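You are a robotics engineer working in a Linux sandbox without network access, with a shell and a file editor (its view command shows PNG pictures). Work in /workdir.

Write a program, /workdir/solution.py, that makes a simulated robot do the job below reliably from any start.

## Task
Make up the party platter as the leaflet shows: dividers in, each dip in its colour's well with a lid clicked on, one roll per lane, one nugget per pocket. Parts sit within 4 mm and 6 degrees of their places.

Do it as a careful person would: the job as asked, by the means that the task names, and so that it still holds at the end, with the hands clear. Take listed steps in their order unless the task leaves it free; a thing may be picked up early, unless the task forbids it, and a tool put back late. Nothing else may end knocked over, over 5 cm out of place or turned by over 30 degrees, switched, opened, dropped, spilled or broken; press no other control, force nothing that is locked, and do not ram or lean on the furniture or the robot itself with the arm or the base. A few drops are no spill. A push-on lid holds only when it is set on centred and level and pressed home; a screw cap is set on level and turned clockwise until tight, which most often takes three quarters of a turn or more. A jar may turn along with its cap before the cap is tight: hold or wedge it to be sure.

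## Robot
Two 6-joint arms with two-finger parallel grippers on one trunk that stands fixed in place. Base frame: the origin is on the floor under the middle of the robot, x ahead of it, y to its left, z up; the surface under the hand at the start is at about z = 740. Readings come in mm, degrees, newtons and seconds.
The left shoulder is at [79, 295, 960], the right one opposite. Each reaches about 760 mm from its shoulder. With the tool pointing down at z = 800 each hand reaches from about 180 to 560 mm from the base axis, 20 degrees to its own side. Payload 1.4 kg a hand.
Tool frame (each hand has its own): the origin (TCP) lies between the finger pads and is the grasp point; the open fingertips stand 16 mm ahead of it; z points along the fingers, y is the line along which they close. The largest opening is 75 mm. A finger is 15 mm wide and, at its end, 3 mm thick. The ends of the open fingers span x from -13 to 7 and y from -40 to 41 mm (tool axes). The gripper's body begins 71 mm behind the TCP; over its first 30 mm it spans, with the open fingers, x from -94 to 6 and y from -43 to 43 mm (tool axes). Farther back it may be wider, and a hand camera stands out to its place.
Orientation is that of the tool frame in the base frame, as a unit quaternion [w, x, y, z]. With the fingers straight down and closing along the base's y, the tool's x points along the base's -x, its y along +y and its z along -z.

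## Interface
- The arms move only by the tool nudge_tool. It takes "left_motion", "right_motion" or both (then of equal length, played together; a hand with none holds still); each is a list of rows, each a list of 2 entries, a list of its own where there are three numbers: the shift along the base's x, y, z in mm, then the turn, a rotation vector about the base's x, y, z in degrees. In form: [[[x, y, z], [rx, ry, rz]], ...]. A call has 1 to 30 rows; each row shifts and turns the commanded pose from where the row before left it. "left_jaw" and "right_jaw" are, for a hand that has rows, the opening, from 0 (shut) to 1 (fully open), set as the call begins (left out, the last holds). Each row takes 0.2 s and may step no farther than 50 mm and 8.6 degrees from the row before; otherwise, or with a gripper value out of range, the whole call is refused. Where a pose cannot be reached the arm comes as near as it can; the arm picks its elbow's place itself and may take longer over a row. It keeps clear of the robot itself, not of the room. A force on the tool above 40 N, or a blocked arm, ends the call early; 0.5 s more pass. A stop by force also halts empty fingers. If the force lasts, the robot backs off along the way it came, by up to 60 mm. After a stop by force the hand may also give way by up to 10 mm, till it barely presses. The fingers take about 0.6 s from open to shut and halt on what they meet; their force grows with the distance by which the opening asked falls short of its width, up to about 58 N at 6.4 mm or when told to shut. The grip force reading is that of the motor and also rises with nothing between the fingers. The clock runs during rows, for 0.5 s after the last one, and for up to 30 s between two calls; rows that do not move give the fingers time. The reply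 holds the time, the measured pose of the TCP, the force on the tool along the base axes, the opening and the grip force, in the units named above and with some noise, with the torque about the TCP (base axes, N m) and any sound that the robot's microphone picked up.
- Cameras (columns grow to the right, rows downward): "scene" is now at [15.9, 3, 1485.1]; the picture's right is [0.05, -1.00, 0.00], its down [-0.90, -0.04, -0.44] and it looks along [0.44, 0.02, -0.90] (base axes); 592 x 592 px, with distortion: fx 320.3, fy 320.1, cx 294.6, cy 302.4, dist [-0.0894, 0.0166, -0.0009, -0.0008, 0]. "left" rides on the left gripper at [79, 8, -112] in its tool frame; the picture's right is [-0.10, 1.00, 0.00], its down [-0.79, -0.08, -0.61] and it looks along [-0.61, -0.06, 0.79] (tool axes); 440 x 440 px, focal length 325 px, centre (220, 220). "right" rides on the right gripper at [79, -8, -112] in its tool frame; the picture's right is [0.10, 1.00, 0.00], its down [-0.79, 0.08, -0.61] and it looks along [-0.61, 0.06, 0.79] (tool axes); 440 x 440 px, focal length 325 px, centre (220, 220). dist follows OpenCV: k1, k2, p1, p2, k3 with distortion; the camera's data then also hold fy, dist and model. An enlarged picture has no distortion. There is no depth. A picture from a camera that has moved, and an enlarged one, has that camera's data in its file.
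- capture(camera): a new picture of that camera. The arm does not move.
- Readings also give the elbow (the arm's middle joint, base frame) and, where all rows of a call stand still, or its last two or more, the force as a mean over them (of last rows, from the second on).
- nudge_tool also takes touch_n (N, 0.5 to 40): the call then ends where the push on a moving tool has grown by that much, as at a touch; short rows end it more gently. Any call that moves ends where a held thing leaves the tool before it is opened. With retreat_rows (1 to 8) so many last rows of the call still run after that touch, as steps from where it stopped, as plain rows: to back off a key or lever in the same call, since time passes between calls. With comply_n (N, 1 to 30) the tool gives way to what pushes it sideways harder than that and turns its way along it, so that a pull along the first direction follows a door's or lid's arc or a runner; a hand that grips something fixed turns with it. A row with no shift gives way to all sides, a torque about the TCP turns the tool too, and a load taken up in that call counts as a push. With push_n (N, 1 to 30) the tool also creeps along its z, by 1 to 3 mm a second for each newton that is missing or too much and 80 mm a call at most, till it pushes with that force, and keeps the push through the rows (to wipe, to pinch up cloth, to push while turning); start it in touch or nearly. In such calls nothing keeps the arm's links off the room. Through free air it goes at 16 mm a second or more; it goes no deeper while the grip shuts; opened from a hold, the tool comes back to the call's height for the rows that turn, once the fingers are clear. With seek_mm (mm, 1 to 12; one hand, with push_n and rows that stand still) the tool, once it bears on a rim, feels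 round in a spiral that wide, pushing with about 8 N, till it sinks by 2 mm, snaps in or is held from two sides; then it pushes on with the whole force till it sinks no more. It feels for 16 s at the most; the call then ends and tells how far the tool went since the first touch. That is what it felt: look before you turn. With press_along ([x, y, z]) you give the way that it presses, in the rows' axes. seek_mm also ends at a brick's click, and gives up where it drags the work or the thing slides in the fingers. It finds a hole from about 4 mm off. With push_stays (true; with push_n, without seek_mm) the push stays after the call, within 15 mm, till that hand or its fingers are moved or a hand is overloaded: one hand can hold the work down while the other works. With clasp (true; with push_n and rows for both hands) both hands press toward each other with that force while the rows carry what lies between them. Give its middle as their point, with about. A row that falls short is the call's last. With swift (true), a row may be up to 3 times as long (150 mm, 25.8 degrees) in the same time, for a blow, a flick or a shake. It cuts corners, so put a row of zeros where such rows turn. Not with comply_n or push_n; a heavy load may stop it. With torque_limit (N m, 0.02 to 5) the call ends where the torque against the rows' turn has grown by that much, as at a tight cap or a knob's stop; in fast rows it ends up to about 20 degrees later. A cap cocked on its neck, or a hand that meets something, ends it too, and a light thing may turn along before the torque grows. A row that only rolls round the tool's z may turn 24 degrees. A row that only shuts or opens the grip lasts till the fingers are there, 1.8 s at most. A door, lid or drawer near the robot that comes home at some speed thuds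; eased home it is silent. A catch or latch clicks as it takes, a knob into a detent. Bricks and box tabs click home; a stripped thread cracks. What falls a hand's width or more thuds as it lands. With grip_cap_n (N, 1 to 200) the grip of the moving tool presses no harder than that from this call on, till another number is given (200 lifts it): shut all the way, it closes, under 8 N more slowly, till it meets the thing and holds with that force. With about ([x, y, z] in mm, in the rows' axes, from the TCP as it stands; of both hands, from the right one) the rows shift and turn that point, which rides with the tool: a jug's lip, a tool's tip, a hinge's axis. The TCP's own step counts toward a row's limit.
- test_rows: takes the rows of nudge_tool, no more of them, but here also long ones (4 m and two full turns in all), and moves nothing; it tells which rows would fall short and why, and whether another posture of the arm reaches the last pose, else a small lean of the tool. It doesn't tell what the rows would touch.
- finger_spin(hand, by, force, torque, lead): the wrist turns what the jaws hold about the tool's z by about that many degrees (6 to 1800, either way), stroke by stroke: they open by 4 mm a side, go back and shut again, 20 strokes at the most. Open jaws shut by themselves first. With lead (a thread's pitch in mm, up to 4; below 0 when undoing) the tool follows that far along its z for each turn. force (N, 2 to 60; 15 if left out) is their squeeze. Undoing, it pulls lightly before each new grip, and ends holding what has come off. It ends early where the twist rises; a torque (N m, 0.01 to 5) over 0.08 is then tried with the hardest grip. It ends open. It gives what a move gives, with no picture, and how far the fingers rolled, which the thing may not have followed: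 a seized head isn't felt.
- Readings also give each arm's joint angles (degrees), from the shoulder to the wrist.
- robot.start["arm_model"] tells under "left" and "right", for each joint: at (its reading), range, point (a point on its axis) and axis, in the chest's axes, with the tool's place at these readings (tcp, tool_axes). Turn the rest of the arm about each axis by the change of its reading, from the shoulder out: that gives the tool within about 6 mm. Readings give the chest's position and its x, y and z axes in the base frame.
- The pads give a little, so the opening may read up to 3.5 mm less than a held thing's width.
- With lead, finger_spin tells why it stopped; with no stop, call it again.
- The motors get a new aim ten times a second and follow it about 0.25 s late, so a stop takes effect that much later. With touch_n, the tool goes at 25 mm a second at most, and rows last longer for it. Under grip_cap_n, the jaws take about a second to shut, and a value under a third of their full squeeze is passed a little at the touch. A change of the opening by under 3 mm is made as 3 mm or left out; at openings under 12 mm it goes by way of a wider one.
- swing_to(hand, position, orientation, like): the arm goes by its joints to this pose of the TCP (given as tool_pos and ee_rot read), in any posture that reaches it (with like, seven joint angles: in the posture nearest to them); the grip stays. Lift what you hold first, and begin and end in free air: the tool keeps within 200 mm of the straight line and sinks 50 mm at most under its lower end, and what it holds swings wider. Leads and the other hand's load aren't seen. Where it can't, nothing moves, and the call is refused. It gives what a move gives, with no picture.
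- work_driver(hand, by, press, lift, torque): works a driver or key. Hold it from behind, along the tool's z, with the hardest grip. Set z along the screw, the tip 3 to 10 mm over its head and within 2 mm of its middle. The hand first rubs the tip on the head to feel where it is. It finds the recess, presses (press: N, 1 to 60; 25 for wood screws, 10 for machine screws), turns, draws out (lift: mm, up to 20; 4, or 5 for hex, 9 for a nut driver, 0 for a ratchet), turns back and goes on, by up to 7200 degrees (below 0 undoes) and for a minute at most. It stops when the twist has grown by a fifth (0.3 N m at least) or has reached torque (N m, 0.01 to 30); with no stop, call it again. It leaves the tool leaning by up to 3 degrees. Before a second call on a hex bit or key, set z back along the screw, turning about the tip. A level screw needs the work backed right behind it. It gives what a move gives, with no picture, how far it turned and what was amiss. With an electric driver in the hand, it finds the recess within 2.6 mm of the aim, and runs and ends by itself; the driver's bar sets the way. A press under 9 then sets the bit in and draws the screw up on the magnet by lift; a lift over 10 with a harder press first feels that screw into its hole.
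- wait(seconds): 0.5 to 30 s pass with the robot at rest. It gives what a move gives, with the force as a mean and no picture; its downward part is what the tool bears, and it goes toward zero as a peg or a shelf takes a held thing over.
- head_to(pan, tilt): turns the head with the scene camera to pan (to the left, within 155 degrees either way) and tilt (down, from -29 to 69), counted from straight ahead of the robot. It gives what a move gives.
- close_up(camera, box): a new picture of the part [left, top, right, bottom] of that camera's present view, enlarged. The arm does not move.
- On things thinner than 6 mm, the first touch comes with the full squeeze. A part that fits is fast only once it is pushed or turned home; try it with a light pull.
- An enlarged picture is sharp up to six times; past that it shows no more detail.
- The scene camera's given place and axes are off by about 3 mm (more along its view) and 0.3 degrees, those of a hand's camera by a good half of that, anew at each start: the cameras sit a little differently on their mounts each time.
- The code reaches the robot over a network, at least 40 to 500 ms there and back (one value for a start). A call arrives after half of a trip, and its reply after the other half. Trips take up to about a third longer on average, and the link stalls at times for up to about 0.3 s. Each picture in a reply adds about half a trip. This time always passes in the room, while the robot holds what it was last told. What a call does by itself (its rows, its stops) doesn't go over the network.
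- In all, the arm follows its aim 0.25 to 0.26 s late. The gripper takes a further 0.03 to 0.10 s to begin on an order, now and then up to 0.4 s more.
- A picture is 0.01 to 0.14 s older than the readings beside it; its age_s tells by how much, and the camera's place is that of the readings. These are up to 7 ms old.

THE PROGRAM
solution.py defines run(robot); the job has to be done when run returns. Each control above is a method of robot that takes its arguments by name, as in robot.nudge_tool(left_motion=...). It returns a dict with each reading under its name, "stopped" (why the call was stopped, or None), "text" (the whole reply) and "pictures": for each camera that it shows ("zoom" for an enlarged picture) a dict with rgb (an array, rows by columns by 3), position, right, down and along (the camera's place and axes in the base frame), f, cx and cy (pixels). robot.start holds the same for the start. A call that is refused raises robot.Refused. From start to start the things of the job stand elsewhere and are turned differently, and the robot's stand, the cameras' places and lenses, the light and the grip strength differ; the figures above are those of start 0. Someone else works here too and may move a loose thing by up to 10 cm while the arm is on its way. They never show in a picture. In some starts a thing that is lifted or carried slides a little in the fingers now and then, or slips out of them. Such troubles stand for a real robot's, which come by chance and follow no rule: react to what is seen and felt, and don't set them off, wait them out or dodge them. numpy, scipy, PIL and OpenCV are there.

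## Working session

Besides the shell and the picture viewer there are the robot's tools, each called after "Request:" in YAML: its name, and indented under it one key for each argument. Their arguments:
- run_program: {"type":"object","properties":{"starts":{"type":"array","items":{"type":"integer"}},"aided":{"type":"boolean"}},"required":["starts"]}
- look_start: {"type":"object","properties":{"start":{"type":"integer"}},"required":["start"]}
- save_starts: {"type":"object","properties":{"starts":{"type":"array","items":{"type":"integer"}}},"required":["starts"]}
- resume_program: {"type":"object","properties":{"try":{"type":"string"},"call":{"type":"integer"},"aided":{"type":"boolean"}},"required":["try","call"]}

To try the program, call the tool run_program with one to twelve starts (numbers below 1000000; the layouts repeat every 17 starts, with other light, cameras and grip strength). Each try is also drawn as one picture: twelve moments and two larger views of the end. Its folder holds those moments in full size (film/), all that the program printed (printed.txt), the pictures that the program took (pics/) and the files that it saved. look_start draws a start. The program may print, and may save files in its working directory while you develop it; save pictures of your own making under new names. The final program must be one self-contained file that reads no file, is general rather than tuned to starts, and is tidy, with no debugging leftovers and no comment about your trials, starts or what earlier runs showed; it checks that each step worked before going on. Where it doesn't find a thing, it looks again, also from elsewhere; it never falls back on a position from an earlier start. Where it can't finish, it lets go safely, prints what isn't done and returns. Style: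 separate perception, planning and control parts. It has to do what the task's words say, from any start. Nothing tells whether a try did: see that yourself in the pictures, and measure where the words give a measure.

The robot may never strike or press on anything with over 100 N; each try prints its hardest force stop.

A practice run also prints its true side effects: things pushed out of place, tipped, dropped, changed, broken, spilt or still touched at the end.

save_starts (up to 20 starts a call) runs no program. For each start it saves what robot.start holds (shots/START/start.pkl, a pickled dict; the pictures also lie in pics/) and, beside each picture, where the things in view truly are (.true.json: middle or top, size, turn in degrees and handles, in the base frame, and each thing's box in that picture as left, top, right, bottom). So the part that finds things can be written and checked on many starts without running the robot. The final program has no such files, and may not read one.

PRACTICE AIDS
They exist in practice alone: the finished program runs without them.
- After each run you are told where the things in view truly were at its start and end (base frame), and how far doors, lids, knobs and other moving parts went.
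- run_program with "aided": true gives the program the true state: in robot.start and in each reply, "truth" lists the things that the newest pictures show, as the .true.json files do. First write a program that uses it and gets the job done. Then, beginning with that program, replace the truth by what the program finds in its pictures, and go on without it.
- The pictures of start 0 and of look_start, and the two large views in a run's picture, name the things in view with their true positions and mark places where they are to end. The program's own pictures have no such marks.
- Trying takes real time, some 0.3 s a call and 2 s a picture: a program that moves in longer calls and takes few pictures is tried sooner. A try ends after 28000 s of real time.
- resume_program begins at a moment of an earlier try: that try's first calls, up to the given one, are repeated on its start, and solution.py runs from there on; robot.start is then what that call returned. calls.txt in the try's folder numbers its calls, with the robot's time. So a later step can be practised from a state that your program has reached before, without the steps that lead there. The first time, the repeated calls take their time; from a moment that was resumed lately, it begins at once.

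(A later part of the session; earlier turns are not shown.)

```bash
cd /workdir && ls && wc -l src/* && cat src/10_geometry.py src/20_robot.py src/30_parts.py src/40_views.py
```

```text
build.sh
dev
lib.py
mont.py
out.txt
pics
runs
shots
solution.py
src
start0
tmp
  137 src/10_geometry.py
  116 src/20_robot.py
  112 src/30_parts.py
  257 src/40_views.py
  156 src/50_platter.py
  146 src/55_sight.py
   31 src/57_furniture.py
  215 src/60_table.py
   43 src/65_cameras.py
  152 src/70_room.py
  192 src/75_moves.py
  130 src/80_arm.py
  267 src/85_handling.py
  184 src/90_job.py
 2138 total
"""Makes up the party platter: dividers, dips, lids, rolls and nuggets, in the leaflet's order.

Lengths are in mm and angles in degrees. A pose is a 4 x 4 matrix; a small change of a pose is six
numbers, a shift and a rotation vector along the base's axes, about the pose's own origin. Most
functions of a pose also take a stack of poses.
"""
import copy
import itertools
from contextlib import suppress
from dataclasses import dataclass, replace

import cv2
import numpy as np
from scipy.optimize import linprog

# ======================================================================================
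# Geometry
# ======================================================================================

UP = np.array([0.0, 0.0, 1.0])
DEG = np.pi / 180


def rot(vector):
    return cv2.Rodrigues(np.asarray(vector, float) * DEG)[0]


def rotvec(R):
    return cv2.Rodrigues(np.ascontiguousarray(R))[0].ravel() / DEG


def about_axis(axis, angle):
    angle = np.asarray(angle, float) * DEG
    i, j = (axis + 1) % 3, (axis + 2) % 3
    R = np.zeros(angle.shape + (3, 3))
    R[..., axis, axis] = 1
    R[..., i, i] = R[..., j, j] = np.cos(angle)
    R[..., j, i], R[..., i, j] = np.sin(angle), -np.sin(angle)
    return R


def rx(angle):
    return about_axis(0, angle)


def ry(angle):
    return about_axis(1, angle)


def rz(angle):
    return about_axis(2, angle)


def frame(position=(0, 0, 0), R=np.eye(3)):
    T = np.zeros(np.broadcast_shapes(np.shape(position)[:-1], R.shape[:-2]) + (4, 4))
    T[..., :3, :3], T[..., :3, 3], T[..., 3, 3] = R, position, 1
    return T


def inverse(T):
    return frame(-T[:3, :3].T @ T[:3, 3], T[:3, :3].T)


def apply(T, points):
    points = np.asarray(points, float) @ np.swapaxes(T[..., :3, :3], -1, -2)
    return points + (T[:3, 3] if T.ndim == 2 else T[..., None, :3, 3])


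def shifted(T, shift):
    return frame(T[..., :3, 3] + shift, T[..., :3, :3])


def changed(T, change):
    return frame(T[:3, 3] + change[:3], rot(change[3:]) @ T[:3, :3])


def difference(A, B):
    """The change that takes pose B to pose A."""
    return np.r_[A[:3, 3] - B[:3, 3], rotvec(A[:3, :3] @ B[:3, :3].T)]


def lever(arm):
    """Turns a change about one point into the same change about a point `arm` farther on."""
    A = np.eye(6)
    A[:3, 3:] = np.cross(np.eye(3), arm).T * DEG
    return A


def norm(v):
    return float(np.linalg.norm(v))


def unit(v):
    return v / np.maximum(np.linalg.norm(v, axis=-1, keepdims=True), 1e-9)


def wrap(angle, period=360.0):
    return (angle + period / 2) % period - period / 2


def heading(T):
    return float(np.arctan2(T[1, 0], T[0, 0]) / DEG)


def slant(T):
    return float(np.arccos(np.clip(T[2, 2], -1, 1)) / DEG)


def circle(count):
    a = np.arange(count) * 2 * np.pi / count
    return np.c_[np.cos(a), np.sin(a), 0 * a]


def box(low, high):
    return np.array(list(itertools.product(*zip(low, high))), float)


def block(half):
    return box(-np.asarray(half), half)


def combinations(*choices):
    """Every way to take one of each list, as one array for each list."""
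    return np.array(list(itertools.product(*choices)), float).T


def surface(low, high, step):
    """Points on the faces of a box."""
    axes = [np.linspace(a, b, int((b - a) / step) + 2) for a, b in zip(low, high)]
    points = combinations(*axes).T
    return points[((points == low) | (points == high)).any(1)]


def ramp(value, start, end):
    return np.clip((value - start) / (end - start), 0, 1)


# ======================================================================================
# The robot's build
# ======================================================================================

SIDE = {"left": -1, "right": 1}
JOINT_LOW = np.array([-148.0, -88, 32, -87, 4, -116])
JOINT_HIGH = np.array([173.0, 118, 170, 87, 176, 116])
UPPER_ARM, FOREARM, WRIST_LINK = 264.0, np.array([-60.0, 0, 245]), 74.0
WRIST_TO_TCP = np.array([44.0, 0, 166.25])
FULL_GAP = 75.0
FINGER_TIP = 16.0
PAD_GIVE = 1.0

# A finger as the hand's camera sees it; y counts outward from the pad.
FINGER_OUTLINE = np.array([[5.5, 0.6, 15.6], [8.8, 1.7, 11.3], [8.5, 4.4, -4.6], [8.3, 12.8, -29.7],
                           [9.4, 22, -53], [8.2, 24, -64.8], [-60, 3, -70], [-41.2, 2, -25.2],
                           [-15.5, 0.7, 2.4], [-6.8, 0.8, 14]])
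PLATE_LOW, PLATE_HIGH = np.array([-110.0, -430, 796]), np.array([160.0, 430, 857])   # the arms stand on it


def shoulder(hand):
    return np.array([60.0, -300.0 * SIDE[hand], 960.0])


def pointing(yaw=0.0, tilt=0.0, lean=0.0):
    """Fingers down, tilted away from the camera's side and leaning along the closing line."""
    return rz(yaw) @ rx(lean) @ ry(180 - tilt)


def camera_mount(hand):
    s = -SIDE[hand]
    axes = np.array([[-0.0975 * s, 0.9952, 0], [-0.7872, -0.077 * s, -0.6119], [-0.609, -0.0598 * s, 0.7909]])
    return frame([79, 7.7 * s, -112.5], rot(rotvec(axes.T)))


def chain(hand, q):
    """The joints' origins from the shoulder to the wrist, and the tool's pose."""
    s, q = SIDE[hand], np.moveaxis(q, -1, 0)
    R = rz(s * q[0])
    points = [shoulder(hand) + R @ [20, 0, 0]]
    for angle, link in zip(q[1:4], (UPPER_ARM * UP, FOREARM, WRIST_LINK * UP)):
        R = R @ ry(angle)
        points.append(points[-1] + R @ link)
    R = R @ rx(s * (q[4] - 90)) @ rz(s * q[5])
    return np.array(points), frame(points[-1] + R @ WRIST_TO_TCP, R)


def forward(hand, q):
    return chain(hand, q)[1]


def solve_joints(hand, T):
    """Joint angles for one tool pose or a stack of them; NaN where the arm is too short."""
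    s = SIDE[hand]
    R = T[..., :3, :3]
    w = T[..., :3, 3] - R @ WRIST_TO_TCP - shoulder(hand)
    azimuth = np.arctan2(w[..., 1], w[..., 0])
    c, n = np.cos(azimuth)[..., None], np.sin(azimuth)[..., None]
    ahead, across = c * R[..., 0, :] + n * R[..., 1, :], c * R[..., 1, :] - n * R[..., 0, :]
    pitch = np.arctan2(ahead[..., 2], R[..., 2, 2]) % (2 * np.pi)
    r = np.hypot(w[..., 0], w[..., 1]) - 20 - WRIST_LINK * np.sin(pitch)
    z = w[..., 2] - WRIST_LINK * np.cos(pitch)
    length = norm(FOREARM)
    cosine = (r * r + z * z - UPPER_ARM ** 2 - length ** 2) / (2 * UPPER_ARM * length)
    bend = np.arccos(np.where(abs(cosine) <= 1, cosine, np.nan))
    q2 = np.arctan2(r, z) - np.arctan2(length * np.sin(bend), UPPER_ARM + length * np.cos(bend))
    q3 = bend + np.arctan2(-FOREARM[0], FOREARM[2])
    q5 = np.pi / 2 - s * np.arcsin(np.clip(across[..., 2], -1, 1))
    q6 = s * np.arctan2(across[..., 0], across[..., 1])
    return np.stack([s * azimuth, q2, q3, pitch - q2 - q3, q5, q6], -1) / DEG


def droop(hand, q):
    """How far the hand's weight bends each joint beyond its reading."""
    points, tool = chain(hand, q)
    weight_at = points[-1] + tool[:3, :3] @ [5, 0, 55]
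    levers = (weight_at - points[:3]) @ rz(SIDE[hand] * q[0])[:, 0]
    return np.r_[0, levers * [0.0017, -0.0023, 0.0097] + [-0.14, 0.89, -0.17], 0, 0]


class ArmModel:
    """Links an arm's readings to its true pose, given its twelve errors.

    These are an offset on each joint, a shift of the arm as a whole and a shift of its camera.
    The readings are trimmed so that the joints' offsets do not move the tool straight ahead of
    the shoulder.
    """
    DOUBT = [0.3] * 3 + [2.1] * 3 + [0.7] * 3 + [1.4] * 3

    def __init__(self, hand, errors):
        self.hand, self.offsets = hand, errors[:6]
        ahead = frame(shoulder(hand) + [340, 0, -160], pointing())
        trim = ahead[:3, 3] - forward(hand, solve_joints(hand, ahead) + self.offsets)[:3, 3]
        root = shoulder(hand) + trim + errors[6:9] + [0.1, 0.5 * SIDE[hand], -2.9]
        self.base = frame(root, ry(-1.0)) @ frame(-shoulder(hand))
        self.mount = shifted(camera_mount(hand), errors[9:])

    def true_pose(self, read):
        q = read + self.offsets
        return self.base @ forward(self.hand, q + droop(self.hand, q))

    def rough_pose(self, q):
        return self.base @ forward(self.hand, q + self.offsets)

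    def rough_joints(self, true):
        """The readings at a true pose, but for the droop."""
        return solve_joints(self.hand, inverse(self.base) @ true) - self.offsets

    def joints(self, true):
        q = self.rough_joints(true)
        if np.isnan(q).any():
            return q
        bent = q + self.offsets
        return q - droop(self.hand, bent - droop(self.hand, bent))


# ======================================================================================
# The platter and its parts
# ======================================================================================

TABLE = 740.0
BOARD, BOARD_HALF = 8.0, np.array([172.5, 128.0])
LEAFLET = np.array([(x, y, z) for y in (-210, 210) for x, z in ((0, 0), (150, 262), (190, 0))], float)

# The platter's frame lies on the table under its middle, with y toward the lanes.
PLATTER_HALF = np.array([125.1, 170.0])
FLOOR, RIB_TOP, RING_TOP, RIM_TOP = 6.0, 11.2, 16.4, 26.6
RING_INNER, RING_OUTER = 22.45, 33.95
WELLS = [(x, 0.0) for x in (78.0, 0.0, -78.0)]
SLOTS = [(0.0, 42.4), (0.0, -42.4)]
LANE_PITCH, RIB_SPAN = 39.45, (62.2, 149.5)
LANES = [(k * LANE_PITCH, 106.0) for k in (2.5, 1.5, 0.5, -0.5, -1.5, -2.5)]
POCKETS = [(x, y) for y in (-136.0, -78.0) for x in (78.0, 0.0, -78.0)]
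POCKET_HALF = np.array([31.5, 24.5])


def platter_relief(points):
    """The platter's height at points of its own frame."""
    x, y = points[..., 0], points[..., 1]
    rim = outside_box(points, PLATTER_HALF)
    low_walls = (abs(wrap(x, LANE_PITCH)) < 1.7) & (y > RIB_SPAN[0]) & (y < RIB_SPAN[1])
    high_walls = abs(abs(y) - SLOTS[0][1]) < 6
    for pocket in POCKETS:
        low_walls |= abs(outside_box(points[..., :2] - pocket, POCKET_HALF)) < 1.7
    for well in WELLS:
        high_walls |= abs(np.hypot(x - well[0], y - well[1]) - (RING_INNER + RING_OUTER) / 2) < 6
    return np.select([rim > 0, rim > -3.2, high_walls, low_walls], [0, RIM_TOP, RING_TOP, RIB_TOP], FLOOR)


@dataclass(frozen=True, eq=False)
class Kind:
    """A sort of part. Its frame lies in its middle, with x along its length and z up."""
    name: str
    count: int
    half: np.ndarray
    hull: np.ndarray
    sole: tuple                # half the length and half the width of what it stands on
    grip_force: float
    entry: float               # how high above its place it meets the place's walls
    near_enough: tuple         # how many mm and degrees from its place it may seem to be
    round: bool = False
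    food: bool = False
    give: float = 0.0          # by how much a soft one may be squeezed in the grip


def lathe(*rings):
    return np.vstack([circle(16) * radius + UP * z for radius, z in rings])


def roll_hull():
    section = circle(16)[:, :2]
    section = section / (abs(section) ** 2.4).sum(1, keepdims=True) ** (1 / 2.4) * [14.2, 11.4]
    return np.vstack([np.c_[np.full(16, x), section * size]
                      for x, size in ((-49.8, 0.75), (-45.3, 1), (45.3, 1), (49.8, 0.75))])


NUGGET_HULL = np.array([
    [4, 0, 11], [-5.5, 3.5, 11], [1, -7, 10.5], [6.5, 6, 9.5], [-12.5, -1.5, 10.5], [12, -5.5, 10],
    [-4, 10, 8.5], [15, 4, 7.5], [7.5, -12.5, 8], [6, 12.5, 6], [-16, -7, 6], [0, -16, 5], [16.5, 11, 3],
    [-21, 1, 3.5], [18, -14.5, 3.5], [-2, 18, 3], [-18, -15, -0.5], [5, -17.5, 3.5], [10.5, 15.5, 2],
    [24.5, -8, 2], [-10.5, 16, 0.5], [21.5, 12, -2], [-23, 2.5, -1.5], [5, 18, 0], [-21.5, -12.5, -2],
    [-24, -0.5, -1], [23.5, -11, -4.5], [-4.5, 17.5, -4.5], [-16, -15, -6.5], [23.5, 6.5, -5.5],
    [5.5, -17.5, -5], [-23, -6.5, -7], [24, -8.5, -7], [-7.5, 16, -8], [-3.5, -15.5, -8.5], [21.5, 14, -8],
    [-23.5, 3, -7], [15, -15, -7], [16, -6.5, -9], [-7, -12, -11], [-13, 3.5, -10], [3, 8, -10.5],
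    [7, -1, -11], [-2.5, 2.5, -11]])

DIVIDER = Kind("divider", 2, np.array([120, 2, 19.0]), block([120, 2, 19]), (120, 2), 45, 21, (3.8, 3))
CUP = Kind("dip", 3, np.array([25.5, 25.5, 16]), lathe((20, -16), (25.5, 16)), (20, 20), 10, 10.5, (4, 8), round=True)
LID = Kind("lid", 3, np.array([28.7, 28.7, 4.4]), lathe((28.7, -4.4), (28.7, 4.4)), (28, 28), 10, 6, (2.6, 4), round=True)
ROLL = Kind("roll", 6, np.array([50.3, 14.3, 11.5]), roll_hull(), (47, 5), 4, 9, (2.8, 4), food=True, give=6)
NUGGET = Kind("nugget", 6, np.array([24.3, 17.8, 11]), NUGGET_HULL, (15, 11), 4.5, 7, (2.8, 4), food=True)
SAUCE_RADIUS, SAUCE_LEVEL = 23.3, 11.0
LID_INNER, LID_OVERLAP = 26.1, 6.0
CLIP_RAIL = box((-110, -8, -19), (110, 8, -6))     # holds the clips in which a divider stands at first

LEAFLET_STEPS = [(DIVIDER, SLOTS), (CUP, WELLS), (LID, WELLS), (ROLL, LANES), (NUGGET, POCKETS)]


@dataclass(eq=False)
class Part:
    kind: Kind
    pose: np.ndarray
    hue: float = 0.0           # of a dip's sauce

    @property
    def centre(self):
        return self.pose[:3, 3]

    @property
    def corners(self):
        return apply(self.pose, self.kind.hull)


@dataclass(eq=False)
class Place:
    """Where the leaflet wants a part, in the platter's frame."""
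    kind: Kind
    pose: np.ndarray
    hue: float = 0.0           # of a well's ring
    clicked: bool = False      # of the lid at this place
    tries: int = 0

    @classmethod
    def at(cls, kind, spot):
        foot = FLOOR + (2 * CUP.half[2] - LID_OVERLAP if kind is LID else 0)
        return cls(kind, frame((*spot, foot + kind.half[2]), rz(90 if kind is ROLL else 0)))


# ======================================================================================
# Perception: pictures and edge fitting
# ======================================================================================

def stated_pose(picture):
    axes = np.column_stack([picture[k] for k in ("right", "down", "along")])
    return frame(picture["position"], rot(rotvec(axes)))


def sample(image, uv):
    uv = (uv - 0.5).astype(np.float32)
    return cv2.remap(image, uv[..., 0], uv[..., 1], cv2.INTER_LINEAR, borderMode=cv2.BORDER_REPLICATE)


def fill(mask, uv, value=1):
    cv2.fillPoly(mask, [np.round((np.clip(uv, -1e5, 1e5) - 0.5) * 4).astype(np.int32)], value, shift=2)


class View:
    """A picture, where its camera stood, and which of its pixels the robot itself covers."""

    def __init__(self, picture, pose, camera):
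        self.camera, self.pose, self.stated = camera, pose, stated_pose(picture)
        self.rgb = np.asarray(picture["rgb"])[..., :3].astype(np.float32)
        self.focal = np.array([picture["f"], picture.get("fy", picture["f"])])
        self.centre = np.array([picture["cx"], picture["cy"]])
        self.distortion = picture.get("dist")
        self.covered = np.zeros(self.rgb.shape[:2], np.uint8)
        self.layers = {}

    @property
    def eye(self):
        return self.pose[:3, 3]

    def local(self, points):
        return (np.asarray(points, float) - self.eye) @ self.pose[:3, :3]

    def project(self, points):
        X = self.local(points)
        xy = X[..., :2] / np.maximum(X[..., 2:], 1.0)
        if self.distortion is not None:
            k1, k2, p1, p2 = self.distortion[:4]
            x, y = xy[..., 0], xy[..., 1]
            r = x * x + y * y
            g = 1 + k1 * r + k2 * r * r
            xy = np.stack([x * g + 2 * p1 * x * y + p2 * (r + 2 * x * x),
                           y * g + p1 * (r + 2 * y * y) + 2 * p2 * x * y], -1)
        return xy * self.focal + self.centre

    def scale(self, point):
        """Pixels per mm at a point."""
        return self.focal[0] / max(self.local(point)[2], 1.0)

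    def clear(self, uv, covered=None):
        """Which pixels lie inside the picture and are not covered."""
        covered = self.covered if covered is None else covered
        size = np.array(covered.shape[::-1])
        at = np.clip(uv, 0, size - 1).astype(int)
        return ((uv > 2) & (uv < size - 2)).all(-1) & (covered[at[..., 1], at[..., 0]] == 0)

    def layer(self, make):
        if make not in self.layers:
            self.layers[make] = make(self).astype(np.float32)
        return self.layers[make]

    def cover(self, mask, points, margin=1.0):
        """Marks in a mask what a convex body hides."""
        near, depth = 20.0, self.local(points)[:, 2:]
        ahead = depth[:, 0] > near
        if ahead.any():
            a, b, da, db = points[ahead, None], points[None, ~ahead], depth[ahead, None], depth[None, ~ahead]
            points = np.vstack([points[ahead], (a + (b - a) * (da - near) / (da - db)).reshape(-1, 3)])
            hull = cv2.convexHull(np.clip(self.project(points), -1e4, 1e4).astype(np.float32))[:, 0]
            fill(mask, hull)
            width = int(np.clip(2 * margin * self.scale(points.mean(0)), 1, 60))
            cv2.polylines(mask, [hull.astype(np.int32)], True, 1, width)

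    def cover_hand(self, tool, gap):
        for side in (-1, 1):
            finger = (FINGER_OUTLINE + [0, gap / 2, 0]) * [1, side, 1]
            fill(self.covered, self.project(apply(tool, finger)))
        body = [(6, -70, -66), (6, 70, -66), (20, 70, -110), (20, -70, -110)]
        fill(self.covered, self.project(apply(tool, body)))
        self.covered = cv2.dilate(self.covered, np.ones((7, 7)))

    def cover_arm(self, hand, q):
        points, tool = chain(hand, q)
        points = np.vstack([shoulder(hand) - UP * 60, points])
        for link, radius in zip(zip(points, points[1:]), (42, 42, 42, 48)):
            self.cover(self.covered, np.vstack([end + block([radius] * 3) for end in link]))
        for low, high in (((-94, -62, -170), (10, 62, -50)), ((-45, -52, -50), (10, 52, 16)),
                          ((0, -22, -145), (105, 22, -110))):
            self.cover(self.covered, apply(tool, box(low, high)))

    def flatten(self, image, grid, covered=None):
        """The image as it would look from straight above, and where that is known."""
        uv = self.project(grid)
        seen = self.clear(uv, covered) & (self.local(grid)[..., 2] > 20)
        return sample(image, uv), seen


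def ground_grid(low, high, z, step):
    x, y = np.meshgrid(np.arange(low[0], high[0], step), np.arange(low[1], high[1], step), indexing="ij")
    return np.stack([x, y, np.full_like(x, z, dtype=float)], -1)


def smooth(image, sigma):
    return cv2.GaussianBlur(image.astype(np.float32), (0, 0), sigma)


def outside_box(points, half, rounding=0.0):
    """The distance from the outline of a rounded rectangle, below zero inside."""
    d = abs(points[..., :2]) - half[:2] + rounding
    return np.linalg.norm(np.maximum(d, 0), axis=-1) + np.minimum(d.max(-1), 0) - rounding


def search_shape(view, image, grid, bands, size, yaws, count=1, apart=0, covered=None):
    """Slides a shape over a top view of the image; gives the best places as (score, pose).

    bands(points) tells which points lie in the shape's bright band and which in its dark one.
    """
    top, seen = view.flatten(image, grid, covered)
    step = grid[1, 0, 0] - grid[0, 0, 0]
    y, x, width, length = cv2.boundingRect(seen.astype(np.uint8))
    if not width:
        return []
    top, seen, grid = (a[x:x + length, y:y + width].astype(np.float32) for a in (top, seen, grid))
    size = np.ceil(size / step) * step
    around = ground_grid((-size, -size), (size + 0.1, size + 0.1), 0, step)

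    def mean(band):
        kernel = (band / band.sum()).astype(np.float32)
        total, share = (cv2.filter2D(a, -1, kernel, borderType=cv2.BORDER_CONSTANT) for a in (top * seen, seen))
        return total / np.maximum(share, 0.05), share

    scores = []
    for yaw in yaws:
        (bright, share), (dark, dark_share) = map(mean, bands(around @ rz(yaw)))
        scores.append((bright - dark) * ramp(np.minimum(share, dark_share + 0.2), 0.4, 0.9) ** 0.5)
    score, turn, found = np.max(scores, 0), np.argmax(scores, 0), []
    for _ in range(count):
        at = np.unravel_index(score.argmax(), score.shape)
        found.append((float(score[at]), frame(grid[at], rz(yaws[turn[at]]))))
        score[np.linalg.norm(grid - grid[at], axis=-1) < apart] = -1
    return found


@dataclass
class Edges:
    """Points of a model at which a layer of the picture falls off, or shows a bright stripe."""
    points: np.ndarray
    outward: np.ndarray        # across the edge, at right angles to the line of sight
    layer: object
    least: float               # the weakest step that counts
    half_width: float = 0.0    # of a stripe, in pixels
    weight: float = 1.0
    farther: float = 1.0       # how many times farther than others they are looked for


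def across(view, points, tangents, outward):
    m = unit(np.cross(tangents, points - view.eye))
    return m * np.sign((m * outward).sum(-1, keepdims=True))


def silhouette(view, points, spacing):
    """Evenly spread points on the outline of a convex body, and the directions out of it."""
    uv = view.project(points).astype(np.float32)
    ring = points[cv2.convexHull(uv, returnPoints=False)[:, 0]]
    ring = np.vstack([ring, ring[:1]])
    run = np.r_[0, np.cumsum(np.linalg.norm(np.diff(view.project(ring), axis=0), axis=1))]
    step = spacing * view.scale(points.mean(0))

    def at(s):
        return np.column_stack([np.interp(s % run[-1], run, ring[:, k]) for k in range(3)])

    s = np.linspace(0, run[-1], max(int(run[-1] / step), 8), endpoint=False)
    found = at(s)
    return found, across(view, found, at(s + step / 2) - at(s - step / 2), found - points.mean(0))


def find_edges(view, edges, reach, covered=None):
    """Looks across each edge. Gives its offset in mm, whether it is in view and whether it was found."""
    uv = view.project(edges.points)
    normal = unit(edges.outward @ view.pose[:3, :2])
    tangent = normal[:, ::-1] * [1, -1]
    pixels = ((view.project(edges.points + edges.outward) - uv) * normal).sum(1)
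    span = max(reach * float(np.median(pixels)), 1.5)
    offsets = np.linspace(-span, span, min(2 * int(span * 3) + 1, 81))
    image = view.layer(edges.layer)

    def line(at):
        return sum(sample(image, uv[:, None] + normal[:, None] * at[..., None] + tangent[:, None] * k)
                   for k in (-1.5, 0, 1.5)) / 3

    def fall(at):
        at = np.broadcast_to(at, (len(uv), len(offsets)))
        return line(at - 0.8) - line(at + 0.8)

    width = np.reshape(edges.half_width, (-1, 1))
    step = np.minimum(fall(offsets + width), -fall(offsets - width)) if width.any() else fall(offsets)
    best = (step * (1 - 0.4 * (offsets / span) ** 2)).argmax(1)
    inner = best.clip(1, len(offsets) - 2)
    a, b, c = (step[np.arange(len(uv)), inner + k] for k in (-1, 0, 1))
    offset = offsets[inner] + (offsets[1] - offsets[0]) * np.clip((a - c) / np.minimum(a - 2 * b + c, -1e-6) / 2, -1, 1)
    visible = view.clear(uv, covered) & (view.local(edges.points)[:, 2] > 20)
    found = visible & (best == inner) & (b > edges.least) & view.clear(uv + normal * offset[:, None], covered)
    return offset / np.maximum(pixels, 1e-3), visible, found


@dataclass
class Fit:
    pose: np.ndarray
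    information: np.ndarray    # what the edges alone tell of the pose
    matched: int
    visible: int

    @property
    def share(self):
        return self.matched / max(self.visible, 1)


def fit_pose(edges_at, expected, doubt, reaches, noise, start=None, swell=1e-3):
    """Moves a model until its edges lie on those of the pictures.

    edges_at(pose) lists (view, edges, covered). doubt is the covariance of the expected pose,
    reaches tell how far to look in each round, noise is the scatter of one edge point, and swell
    is by how much the whole outline may be wider or narrower than the model's.
    """
    pose = expected if start is None else start
    prior = np.diag(np.full(7, swell ** -2.0))
    prior[:6, :6] = np.linalg.inv(doubt)
    fit = Fit(pose, np.zeros((6, 6)), 0, 0)
    for reach in reaches:
        rows, offsets, weights, visible = [np.zeros((0, 7))], [np.zeros(0)], [np.zeros((0, 2))], 0
        for view, edges, covered in edges_at(pose):
            if len(edges.points):
                offset, shown, found = find_edges(view, edges, reach * edges.farther, covered)
                m = edges.outward[found]
                rows.append(np.c_[m, np.cross(edges.points[found] - pose[:3, 3], m) * DEG, np.ones(len(m))])
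                offsets.append(offset[found])
                weights.append(np.tile([edges.weight, edges.farther], (len(m), 1)))
                visible += int(shown.sum())
        J, offset, (weight, farther) = np.vstack(rows), np.concatenate(offsets), np.vstack(weights).T
        away, change = np.r_[difference(expected, pose), 0], np.zeros(7)
        for width in np.geomspace(max(reach, noise), max(reach / 5, noise), 6):
            w = weight / (1 + ((offset - J @ change) / (width * farther)) ** 2) ** 2 / noise ** 2
            information = J.T @ (J * w[:, None])
            change = np.linalg.solve(information + prior, J.T @ (w * offset) + prior @ away)
        pose = changed(pose, change[:6])
        fit = Fit(pose, information[:6, :6], int((abs(offset - J @ change) < 1.5 * noise).sum()), visible)
    return fit


def spread(shift, turn):
    return np.diag(np.r_[np.broadcast_to(shift, 3), np.broadcast_to(turn, 3)] ** 2.0)
```

```bash
cd /workdir && cat src/50_platter.py src/55_sight.py src/57_furniture.py
```

```text
# ======================================================================================
# Perception: the platter, and the calibration of arms and cameras on it
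# ======================================================================================

def redness_of_light(view):
    """The red channel, in which all three wells' rings stand out from the black platter."""
    return smooth(view.rgb[..., 0], 0.7)


def darkness(view):
    return -smooth(view.rgb.max(2), 0.7)


def colourfulness(view):
    rgb = smooth(view.rgb, 0.8)
    return (rgb.max(2) - rgb.min(2)) / (rgb.max(2) + 25)


def platter_lines():
    """Points, outward directions and half widths of the rings, the rim and the low walls."""
    ring = circle(36)
    rings = [(np.r_[well, RING_TOP] + ring * radius, ring * side)
             for well in WELLS for radius, side in ((RING_OUTER, 1), (RING_INNER, -1))]

    def line(a, b, z, count, outward):
        return np.linspace(np.r_[a, z], np.r_[b, z], count), np.tile(outward, (count, 1))

    (hx, hy), (px, py) = PLATTER_HALF, POCKET_HALF
    rim = [line((s * hx, 15 - hy), (s * hx, hy - 15), RIM_TOP, 31, (s, 0, 0)) for s in (-1, 1)]
    rim += [line((15 - hx, s * hy), (hx - 15, s * hy), RIM_TOP, 23, (0, s, 0)) for s in (-1, 1)]
    walls = [line((k * LANE_PITCH, RIB_SPAN[0] + 6), (k * LANE_PITCH, RIB_SPAN[1] - 6), RIB_TOP, 10, (1, 0, 0))
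             for k in range(-2, 3)]
    for (x, y), s in itertools.product(POCKETS, (-1, 1)):
        walls.append(line((x + s * px, y - 18), (x + s * px, y + 18), RIB_TOP, 5, (1, 0, 0)))
        walls += [line((x + s * 15, y + t * py), (x + s * 26, y + t * py), RIB_TOP, 2, (0, 1, 0)) for t in (-1, 1)]
    return [tuple(np.vstack(part).astype(float) for part in zip(*group)) for group in (rings, rim, walls)]


PLATTER_LINES = platter_lines()


def platter_edges(view, pose, covered, walls):
    found = []
    for group, (points, outward) in zip(("rings", "rim", "walls"), PLATTER_LINES):
        points, outward = apply(pose, points), outward @ pose[:3, :3].T
        m = across(view, points, np.cross(pose[:3, 2], outward), outward)
        if group == "rings":
            found.append(Edges(points, m, redness_of_light, 6))
        elif group == "rim":
            against_ground = ((view.eye - points) * outward).sum(1) < -10
            found.append(Edges(points[against_ground], m[against_ground], darkness, 8))
        elif walls:
            width = 1.6 * (m * outward).sum(1) * view.focal[0] / np.maximum(view.local(points)[:, 2], 20)
            found.append(Edges(points, m, redness_of_light, 3, width))
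    return [(view, edges, covered) for edges in found]


def fit_platter(view, expected, doubt, covered=None, start=None, wide=False):
    if wide:
        start = fit_pose(lambda T: platter_edges(view, T, covered, False), expected, doubt, (7, 7, 4), 1.0, start).pose
    return fit_pose(lambda T: platter_edges(view, T, covered, True), expected, doubt, (3, 2, 1.2), 0.5, start)


def align_rings(view, expected):
    """Slides and turns the three rings over the picture; for a camera that is not yet calibrated."""
    colour = smooth(np.clip((view.layer(colourfulness) - 0.25) * 5, 0, 1), 2.5) * (view.covered == 0)
    ring = circle(16)
    bands = [(view.project(apply(expected, np.vstack([np.r_[well, RING_TOP - 2] + ring * radius for well in WELLS]))),
              weight) for radius, weight in ((28, 1.0), (12, -0.6), (44, -0.6))]
    middle = bands[0][0].mean(0)
    slides = ground_grid((-66, -66), (67, 67), 0, 3)[..., :2].reshape(-1, 1, 2)
    best = []
    for angle, zoom in itertools.product(range(-9, 10, 3), (0.92, 1, 1.08)):
        M = rz(angle)[:2, :2] * zoom
        score = sum(weight * sample(colour, (uv - middle) @ M.T + middle + slides).sum(1) for uv, weight in bands)
        best.append((score.max(), angle, zoom, *slides[score.argmax(), 0]))
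    _, angle, zoom, *slide = max(best)
    depth = view.local(expected[:3, 3])[2]
    here = view.local(expected[:3, 3]) + np.r_[np.array(slide) * depth / view.focal, 0]
    return frame(apply(view.pose, here / zoom), rot(unit(expected[:3, 3] - view.eye) * angle) @ expected[:3, :3])


def search_platter(view):
    """The pose of the dark tray in a picture of the whole table."""
    def bands(points):
        outside = outside_box(points, PLATTER_HALF)
        return (outside > 2) & (outside < 12), (outside < 0) & (outside > -14)

    grid = ground_grid((100, -500), (850, 500), TABLE + RIM_TOP - 4, 2.5)
    light = np.log(10 - view.layer(darkness))
    (_, pose), = search_shape(view, light, grid, bands, 230, np.arange(-50, 50, 2.0))
    return shifted(pose, UP * (4 - RIM_TOP))


class Calibration:
    """A Kalman filter over the scene camera's error, both arms' errors and the platter's pose.

    Every sight of the platter narrows them down.
    """
    SLICES = {"scene": slice(0, 6), "left": slice(6, 18), "right": slice(18, 30), "platter": slice(30, 33)}
    UNMODELLED = {"scene": spread(0.1, 0.01), "left": spread(0.6, 0.16), "right": spread(0.6, 0.16)}

    def __init__(self):
        self.state = np.zeros(33)
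        self.covariance = np.diag(np.array([3.0] * 3 + [0.25] * 3 + ArmModel.DOUBT * 2 + [1.0] * 3) ** 2)

    def arm(self, hand, state=None):
        return ArmModel(hand, (self.state if state is None else state)[self.SLICES[hand]])

    def camera(self, name, stated, state=None):
        """Where a camera truly is, given its pose as stated."""
        if name == "scene":
            return changed(stated, (self.state if state is None else state)[:6])
        arm = self.arm(name, state)
        return arm.true_pose(solve_joints(name, stated @ inverse(camera_mount(name)))) @ arm.mount

    def platter(self, state=None):
        x, y, yaw = (self.state if state is None else state)[30:]
        return frame((x, y, TABLE), rz(yaw))

    def loosen_platter(self, shift, turn, pose=None):
        if pose is not None:
            self.state[30:] = pose[0, 3], pose[1, 3], heading(pose)
        self.covariance[30:, 30:] += np.diag([shift ** 2, shift ** 2, turn ** 2])

    def linearised(self, view, relative, state):
        def miss(x):
            return difference(self.camera(view.camera, view.stated, x) @ relative, self.platter(x))

        here, H = miss(state), np.zeros((6, 33))
        for k in np.r_[self.SLICES[view.camera], self.SLICES["platter"]]:
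            H[:, k] = (here - miss(state + 0.05 * np.eye(33)[k])) / 0.05
        A = lever(self.platter(state)[:3, 3] - view.eye)
        return here, H, A @ self.UNMODELLED[view.camera] @ A.T

    def doubt(self, view):
        """The covariance of the platter's pose as this view should show it."""
        _, H, unmodelled = self.linearised(view, inverse(view.pose) @ self.platter(), self.state)
        return H @ self.covariance @ H.T + unmodelled

    def update(self, view, expected, doubt, fit):
        """Takes in a fit that was drawn toward `expected`; moves the view's camera to suit."""
        information = fit.information + np.eye(6) * 1e-4
        pull = np.linalg.solve(information, np.linalg.solve(doubt, difference(fit.pose, expected)))
        relative = inverse(view.pose) @ changed(fit.pose, pull)
        state = self.state
        for _ in range(3):
            miss, H, unmodelled = self.linearised(view, relative, state)
            S = H @ self.covariance @ H.T + unmodelled + np.linalg.inv(information)
            gain = self.covariance @ H.T @ np.linalg.inv(S)
            state = self.state + gain @ (miss + H @ (state - self.state))
        self.state, self.covariance = state, self.covariance - gain @ S @ gain.T
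        self.covariance = (self.covariance + self.covariance.T) / 2
        view.pose = self.platter() @ inverse(fit.pose) @ view.pose


# ======================================================================================
# Perception: the parts, the boards and the leaflet
# ======================================================================================

def hue(view):
    return wrap(cv2.cvtColor(smooth(view.rgb, 0.8), cv2.COLOR_RGB2HSV)[..., 0] - 20) + 20


def golden(view):
    return ramp(view.layer(hue), 14, 20) * ramp(view.layer(hue), 43, 38)


def crust(view):
    return ramp(view.layer(colourfulness), 0.36, 0.48) * golden(view)


def sauce(view):
    return ramp(view.layer(colourfulness), 0.32, 0.46) * (1 - golden(view)) * (view.layer(hue) < 75)


def browning(view):
    rgb = smooth(view.rgb, 0.8)
    return (rgb[..., 0] - rgb[..., 2]) / (rgb.max(2) + 12)


def greenness(view):
    rgb = smooth(view.rgb, 0.7)
    return rgb[..., 1] - np.maximum(rgb[..., 0], rgb[..., 2])


def bright_green(view):
    """Brightest on a divider's top edge; its faces are darker, or mirror what is near."""
    return np.maximum(view.layer(greenness), 0) * smooth(view.rgb[..., 1], 0.7) / 150


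def green(view):
    """Even all over a divider, so that it falls off at its outline."""
    return ramp(view.layer(greenness) / (smooth(view.rgb[..., 1], 0.7) + 25), 0.03, 0.2)


def whiteness(view):
    return np.log(smooth(view.rgb.min(2), 0.6) + 20)


def hue_at(view, points):
    """The hue of the colourful ones among some points."""
    uv = view.project(points)[None]
    weight = sample(view.layer(colourfulness), uv)[0] ** 4 * view.clear(uv[0]) + 1e-9
    at = np.clip(uv[0], 0, np.array(view.covered.shape[::-1]) - 1).astype(int)
    return float(np.angle(weight @ np.exp(1j * DEG * view.layer(hue)[at[:, 1], at[:, 0]])) / DEG)


def ring_edges(view, pose, radius, z, side, layer, least):
    ring = circle(60)
    points, outward = apply(pose, ring * radius + UP * z), ring @ pose[:3, :3].T
    return Edges(points, across(view, points, np.cross(pose[:3, 2], outward), outward * side), layer, least)


def divider_edges(view, pose):
    """The stripe of the top edge, and the outline of the ends: upright from the side, else a corner."""
    (length, width, height), (along, sideways, upward) = DIVIDER.half, pose[:3, :3].T
    ridge = apply(pose, np.linspace((4 - length, 0, height), (length - 4, 0, height), 40))
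    m = across(view, ridge, along, sideways)
    stripe = width * (m @ sideways) * view.focal[0] / np.maximum(view.local(ridge)[:, 2], 20)
    edges, eye = [Edges(ridge, m, bright_green, 2, stripe)], apply(inverse(pose), view.eye)
    for x in (-length, length):
        near = -1 if eye[0] / x > 1 else 1
        if abs(eye[1]) > 0.4 * eye[2]:
            tangent, end = upward, [(x, near * width * np.sign(eye[1]), z) for z in range(-12, 16, 5)]
        else:
            tangent, end = sideways, [(x, y, near * height) for y in (-0.5, 0.5)]
        end = apply(pose, end)
        edges.append(Edges(end, across(view, end, tangent, along * x), green, 0.1, weight=2.0, farther=2.0))
    return edges


def part_edges(view, kind, pose):
    if kind is DIVIDER:
        return divider_edges(view, pose)
    if kind is LID:
        return [ring_edges(view, pose, radius, LID.half[2], side, whiteness, 0.03)
                for radius, side in ((LID.half[0], 1), (LID_INNER, -1))]
    if kind is CUP:
        return [ring_edges(view, pose, SAUCE_RADIUS, SAUCE_LEVEL, 1, colourfulness, 0.04)]
    return [Edges(*silhouette(view, apply(pose, kind.hull), 2.0), browning, 0.04)]


# How far a part may lie from where it is expected in the hand, along the tool's axes.
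IN_HAND = {DIVIDER: spread([3, 1, 1.5], [1, 2, 1]), CUP: spread([3, 1.5, 1.5], [2, 4, 2]), LID: spread([3, 1.5, 1], [2, 3, 2]),
           ROLL: spread([4, 1.5, 1.5], [1.2, 1.2, 3]), NUGGET: spread([4, 2, 1.5], [4, 4, 8])}


def squashed(kind, direction, amount):
    """A soft kind as it looks when it has been squeezed along a direction."""
    across_grip = kind.hull @ direction
    return replace(kind, hull=kind.hull - np.outer(across_grip, direction) * amount / np.ptp(across_grip))


def fit_part(kind, views, expected, doubt, start=None, reach=5.0):
    """views: pairs of a view and the mask of what hides the part in it."""
    noise = 0.8 if kind.food else 0.45

    def edges_at(pose):
        return [(view, edges, covered) for view, covered in views for edges in part_edges(view, kind, pose)]

    return fit_pose(edges_at, expected, doubt, np.geomspace(reach, 2.5 * noise, 4), noise, start, 0.7 if kind.food else 1e-3)


def table_grid(z, step):
    return ground_grid((130, -680), (860, 680), z, step)


def search_dividers(view, covered):
    grid = table_grid(TABLE + BOARD + DIVIDER.half[2], 2)
    top, seen = view.flatten(view.layer(greenness) / (view.rgb[..., 1] + 25), grid, covered)
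    count, labels = cv2.connectedComponents(((top > 0.08) & seen).astype(np.uint8))
    found = []
    for points in (grid[labels == k] for k in range(1, count)):
        if len(points) > 120:
            spreads, axes = np.linalg.eigh(np.cov(points[:, :2].T))
            length = np.sqrt(3 * spreads[1]) / DIVIDER.half[0]
            yaw = wrap(np.arctan2(axes[1, 1], axes[0, 1]) / DEG, 180)
            found.append((min(length, 1 / length), frame(points.mean(0), rz(yaw))))
    return found


def search_parts(view, kind, covered):
    """Rough poses at which parts of a kind may lie, each with a score up to about one."""
    def bands(points):
        radius = np.linalg.norm(points, axis=-1)
        if kind is LID:
            off = abs(radius - (LID.half[0] + LID_INNER) / 2)
            return off < 1.3, (off > 2.5) & (off < 5)
        outside = radius - SAUCE_RADIUS if kind is CUP else outside_box(points, kind.half, 6 if kind is ROLL else 15)
        return outside < -2, (outside > 3) & (outside < 9)

    if kind is DIVIDER:
        return search_dividers(view, covered)
    image, level, step = {LID: (4 * view.layer(whiteness), LID.half[2], 1), CUP: (1.4 * view.layer(sauce), SAUCE_LEVEL, 2)
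                          }.get(kind, (view.layer(crust), 0, 2))
    yaws = [0] if kind.round else np.arange(0, 180, 6 if kind is ROLL else 15)
    grid = table_grid(TABLE + BOARD + kind.half[2] + level, step)
    found = search_shape(view, image, grid, bands, kind.half[0] + 10, yaws, kind.count + 6, 1.7 * kind.half[1], covered)
    return [(score, shifted(pose, -UP * level)) for score, pose in found]


def edge_strength(view):
    light = np.log(smooth(view.rgb, 0.8) + 10)
    light = np.dstack([light[..., 1], 2 * (light[..., :2] - light[..., 1:])])
    slope = np.sqrt(sum((d ** 2).sum(-1) for d in np.gradient(light, axis=(0, 1))))
    return np.where(view.covered, 0.6, ramp(slope, 0.01, 0.05))


def search_outline(view, corners, low, high):
    """Where, between two corners on the table, a quadrangle lies best on a picture's edges."""
    outline = np.vstack([np.linspace(a, b, 16)[1:-1] for a, b in zip(corners, np.roll(corners, 1, 0))])
    best = (0.0, 0.0, *(np.add(low, high) / 2))
    for step, turns in ((5, np.arange(-12, 13, 2)), (1, np.arange(-1.5, 1.6, 0.5))):
        places, yaws = ground_grid(low, high, TABLE, step).reshape(-1, 1, 3), best[1] + turns
        scores = [sample(view.layer(edge_strength), view.project(places + outline @ rz(yaw).T)).mean(1) for yaw in yaws]
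        best = max((score.max(), yaw, *places[score.argmax(), 0, :2]) for score, yaw in zip(scores, yaws))
        low, high = np.subtract(best[2:], step), np.add(best[2:], step + 1)
    return frame((*best[2:], TABLE), rz(best[1]))


def search_boards(view, platter):
    """The two boards, one on each side of the platter."""
    corners = block([*BOARD_HALF, 0])[[0, 2, 6, 4]] + UP * BOARD
    return [search_outline(view, corners, platter[:2, 3] + low, platter[:2, 3] + high)
            for low, high in (((-150, 290), (150, 500)), ((-150, -500), (150, -290)))]


def search_leaflet(view, platter):
    """The leaflet, which leans back behind the platter."""
    return search_outline(view, LEAFLET[[0, 1, 4, 3]], platter[:2, 3] + (110, -200), platter[:2, 3] + (380, 200))
```

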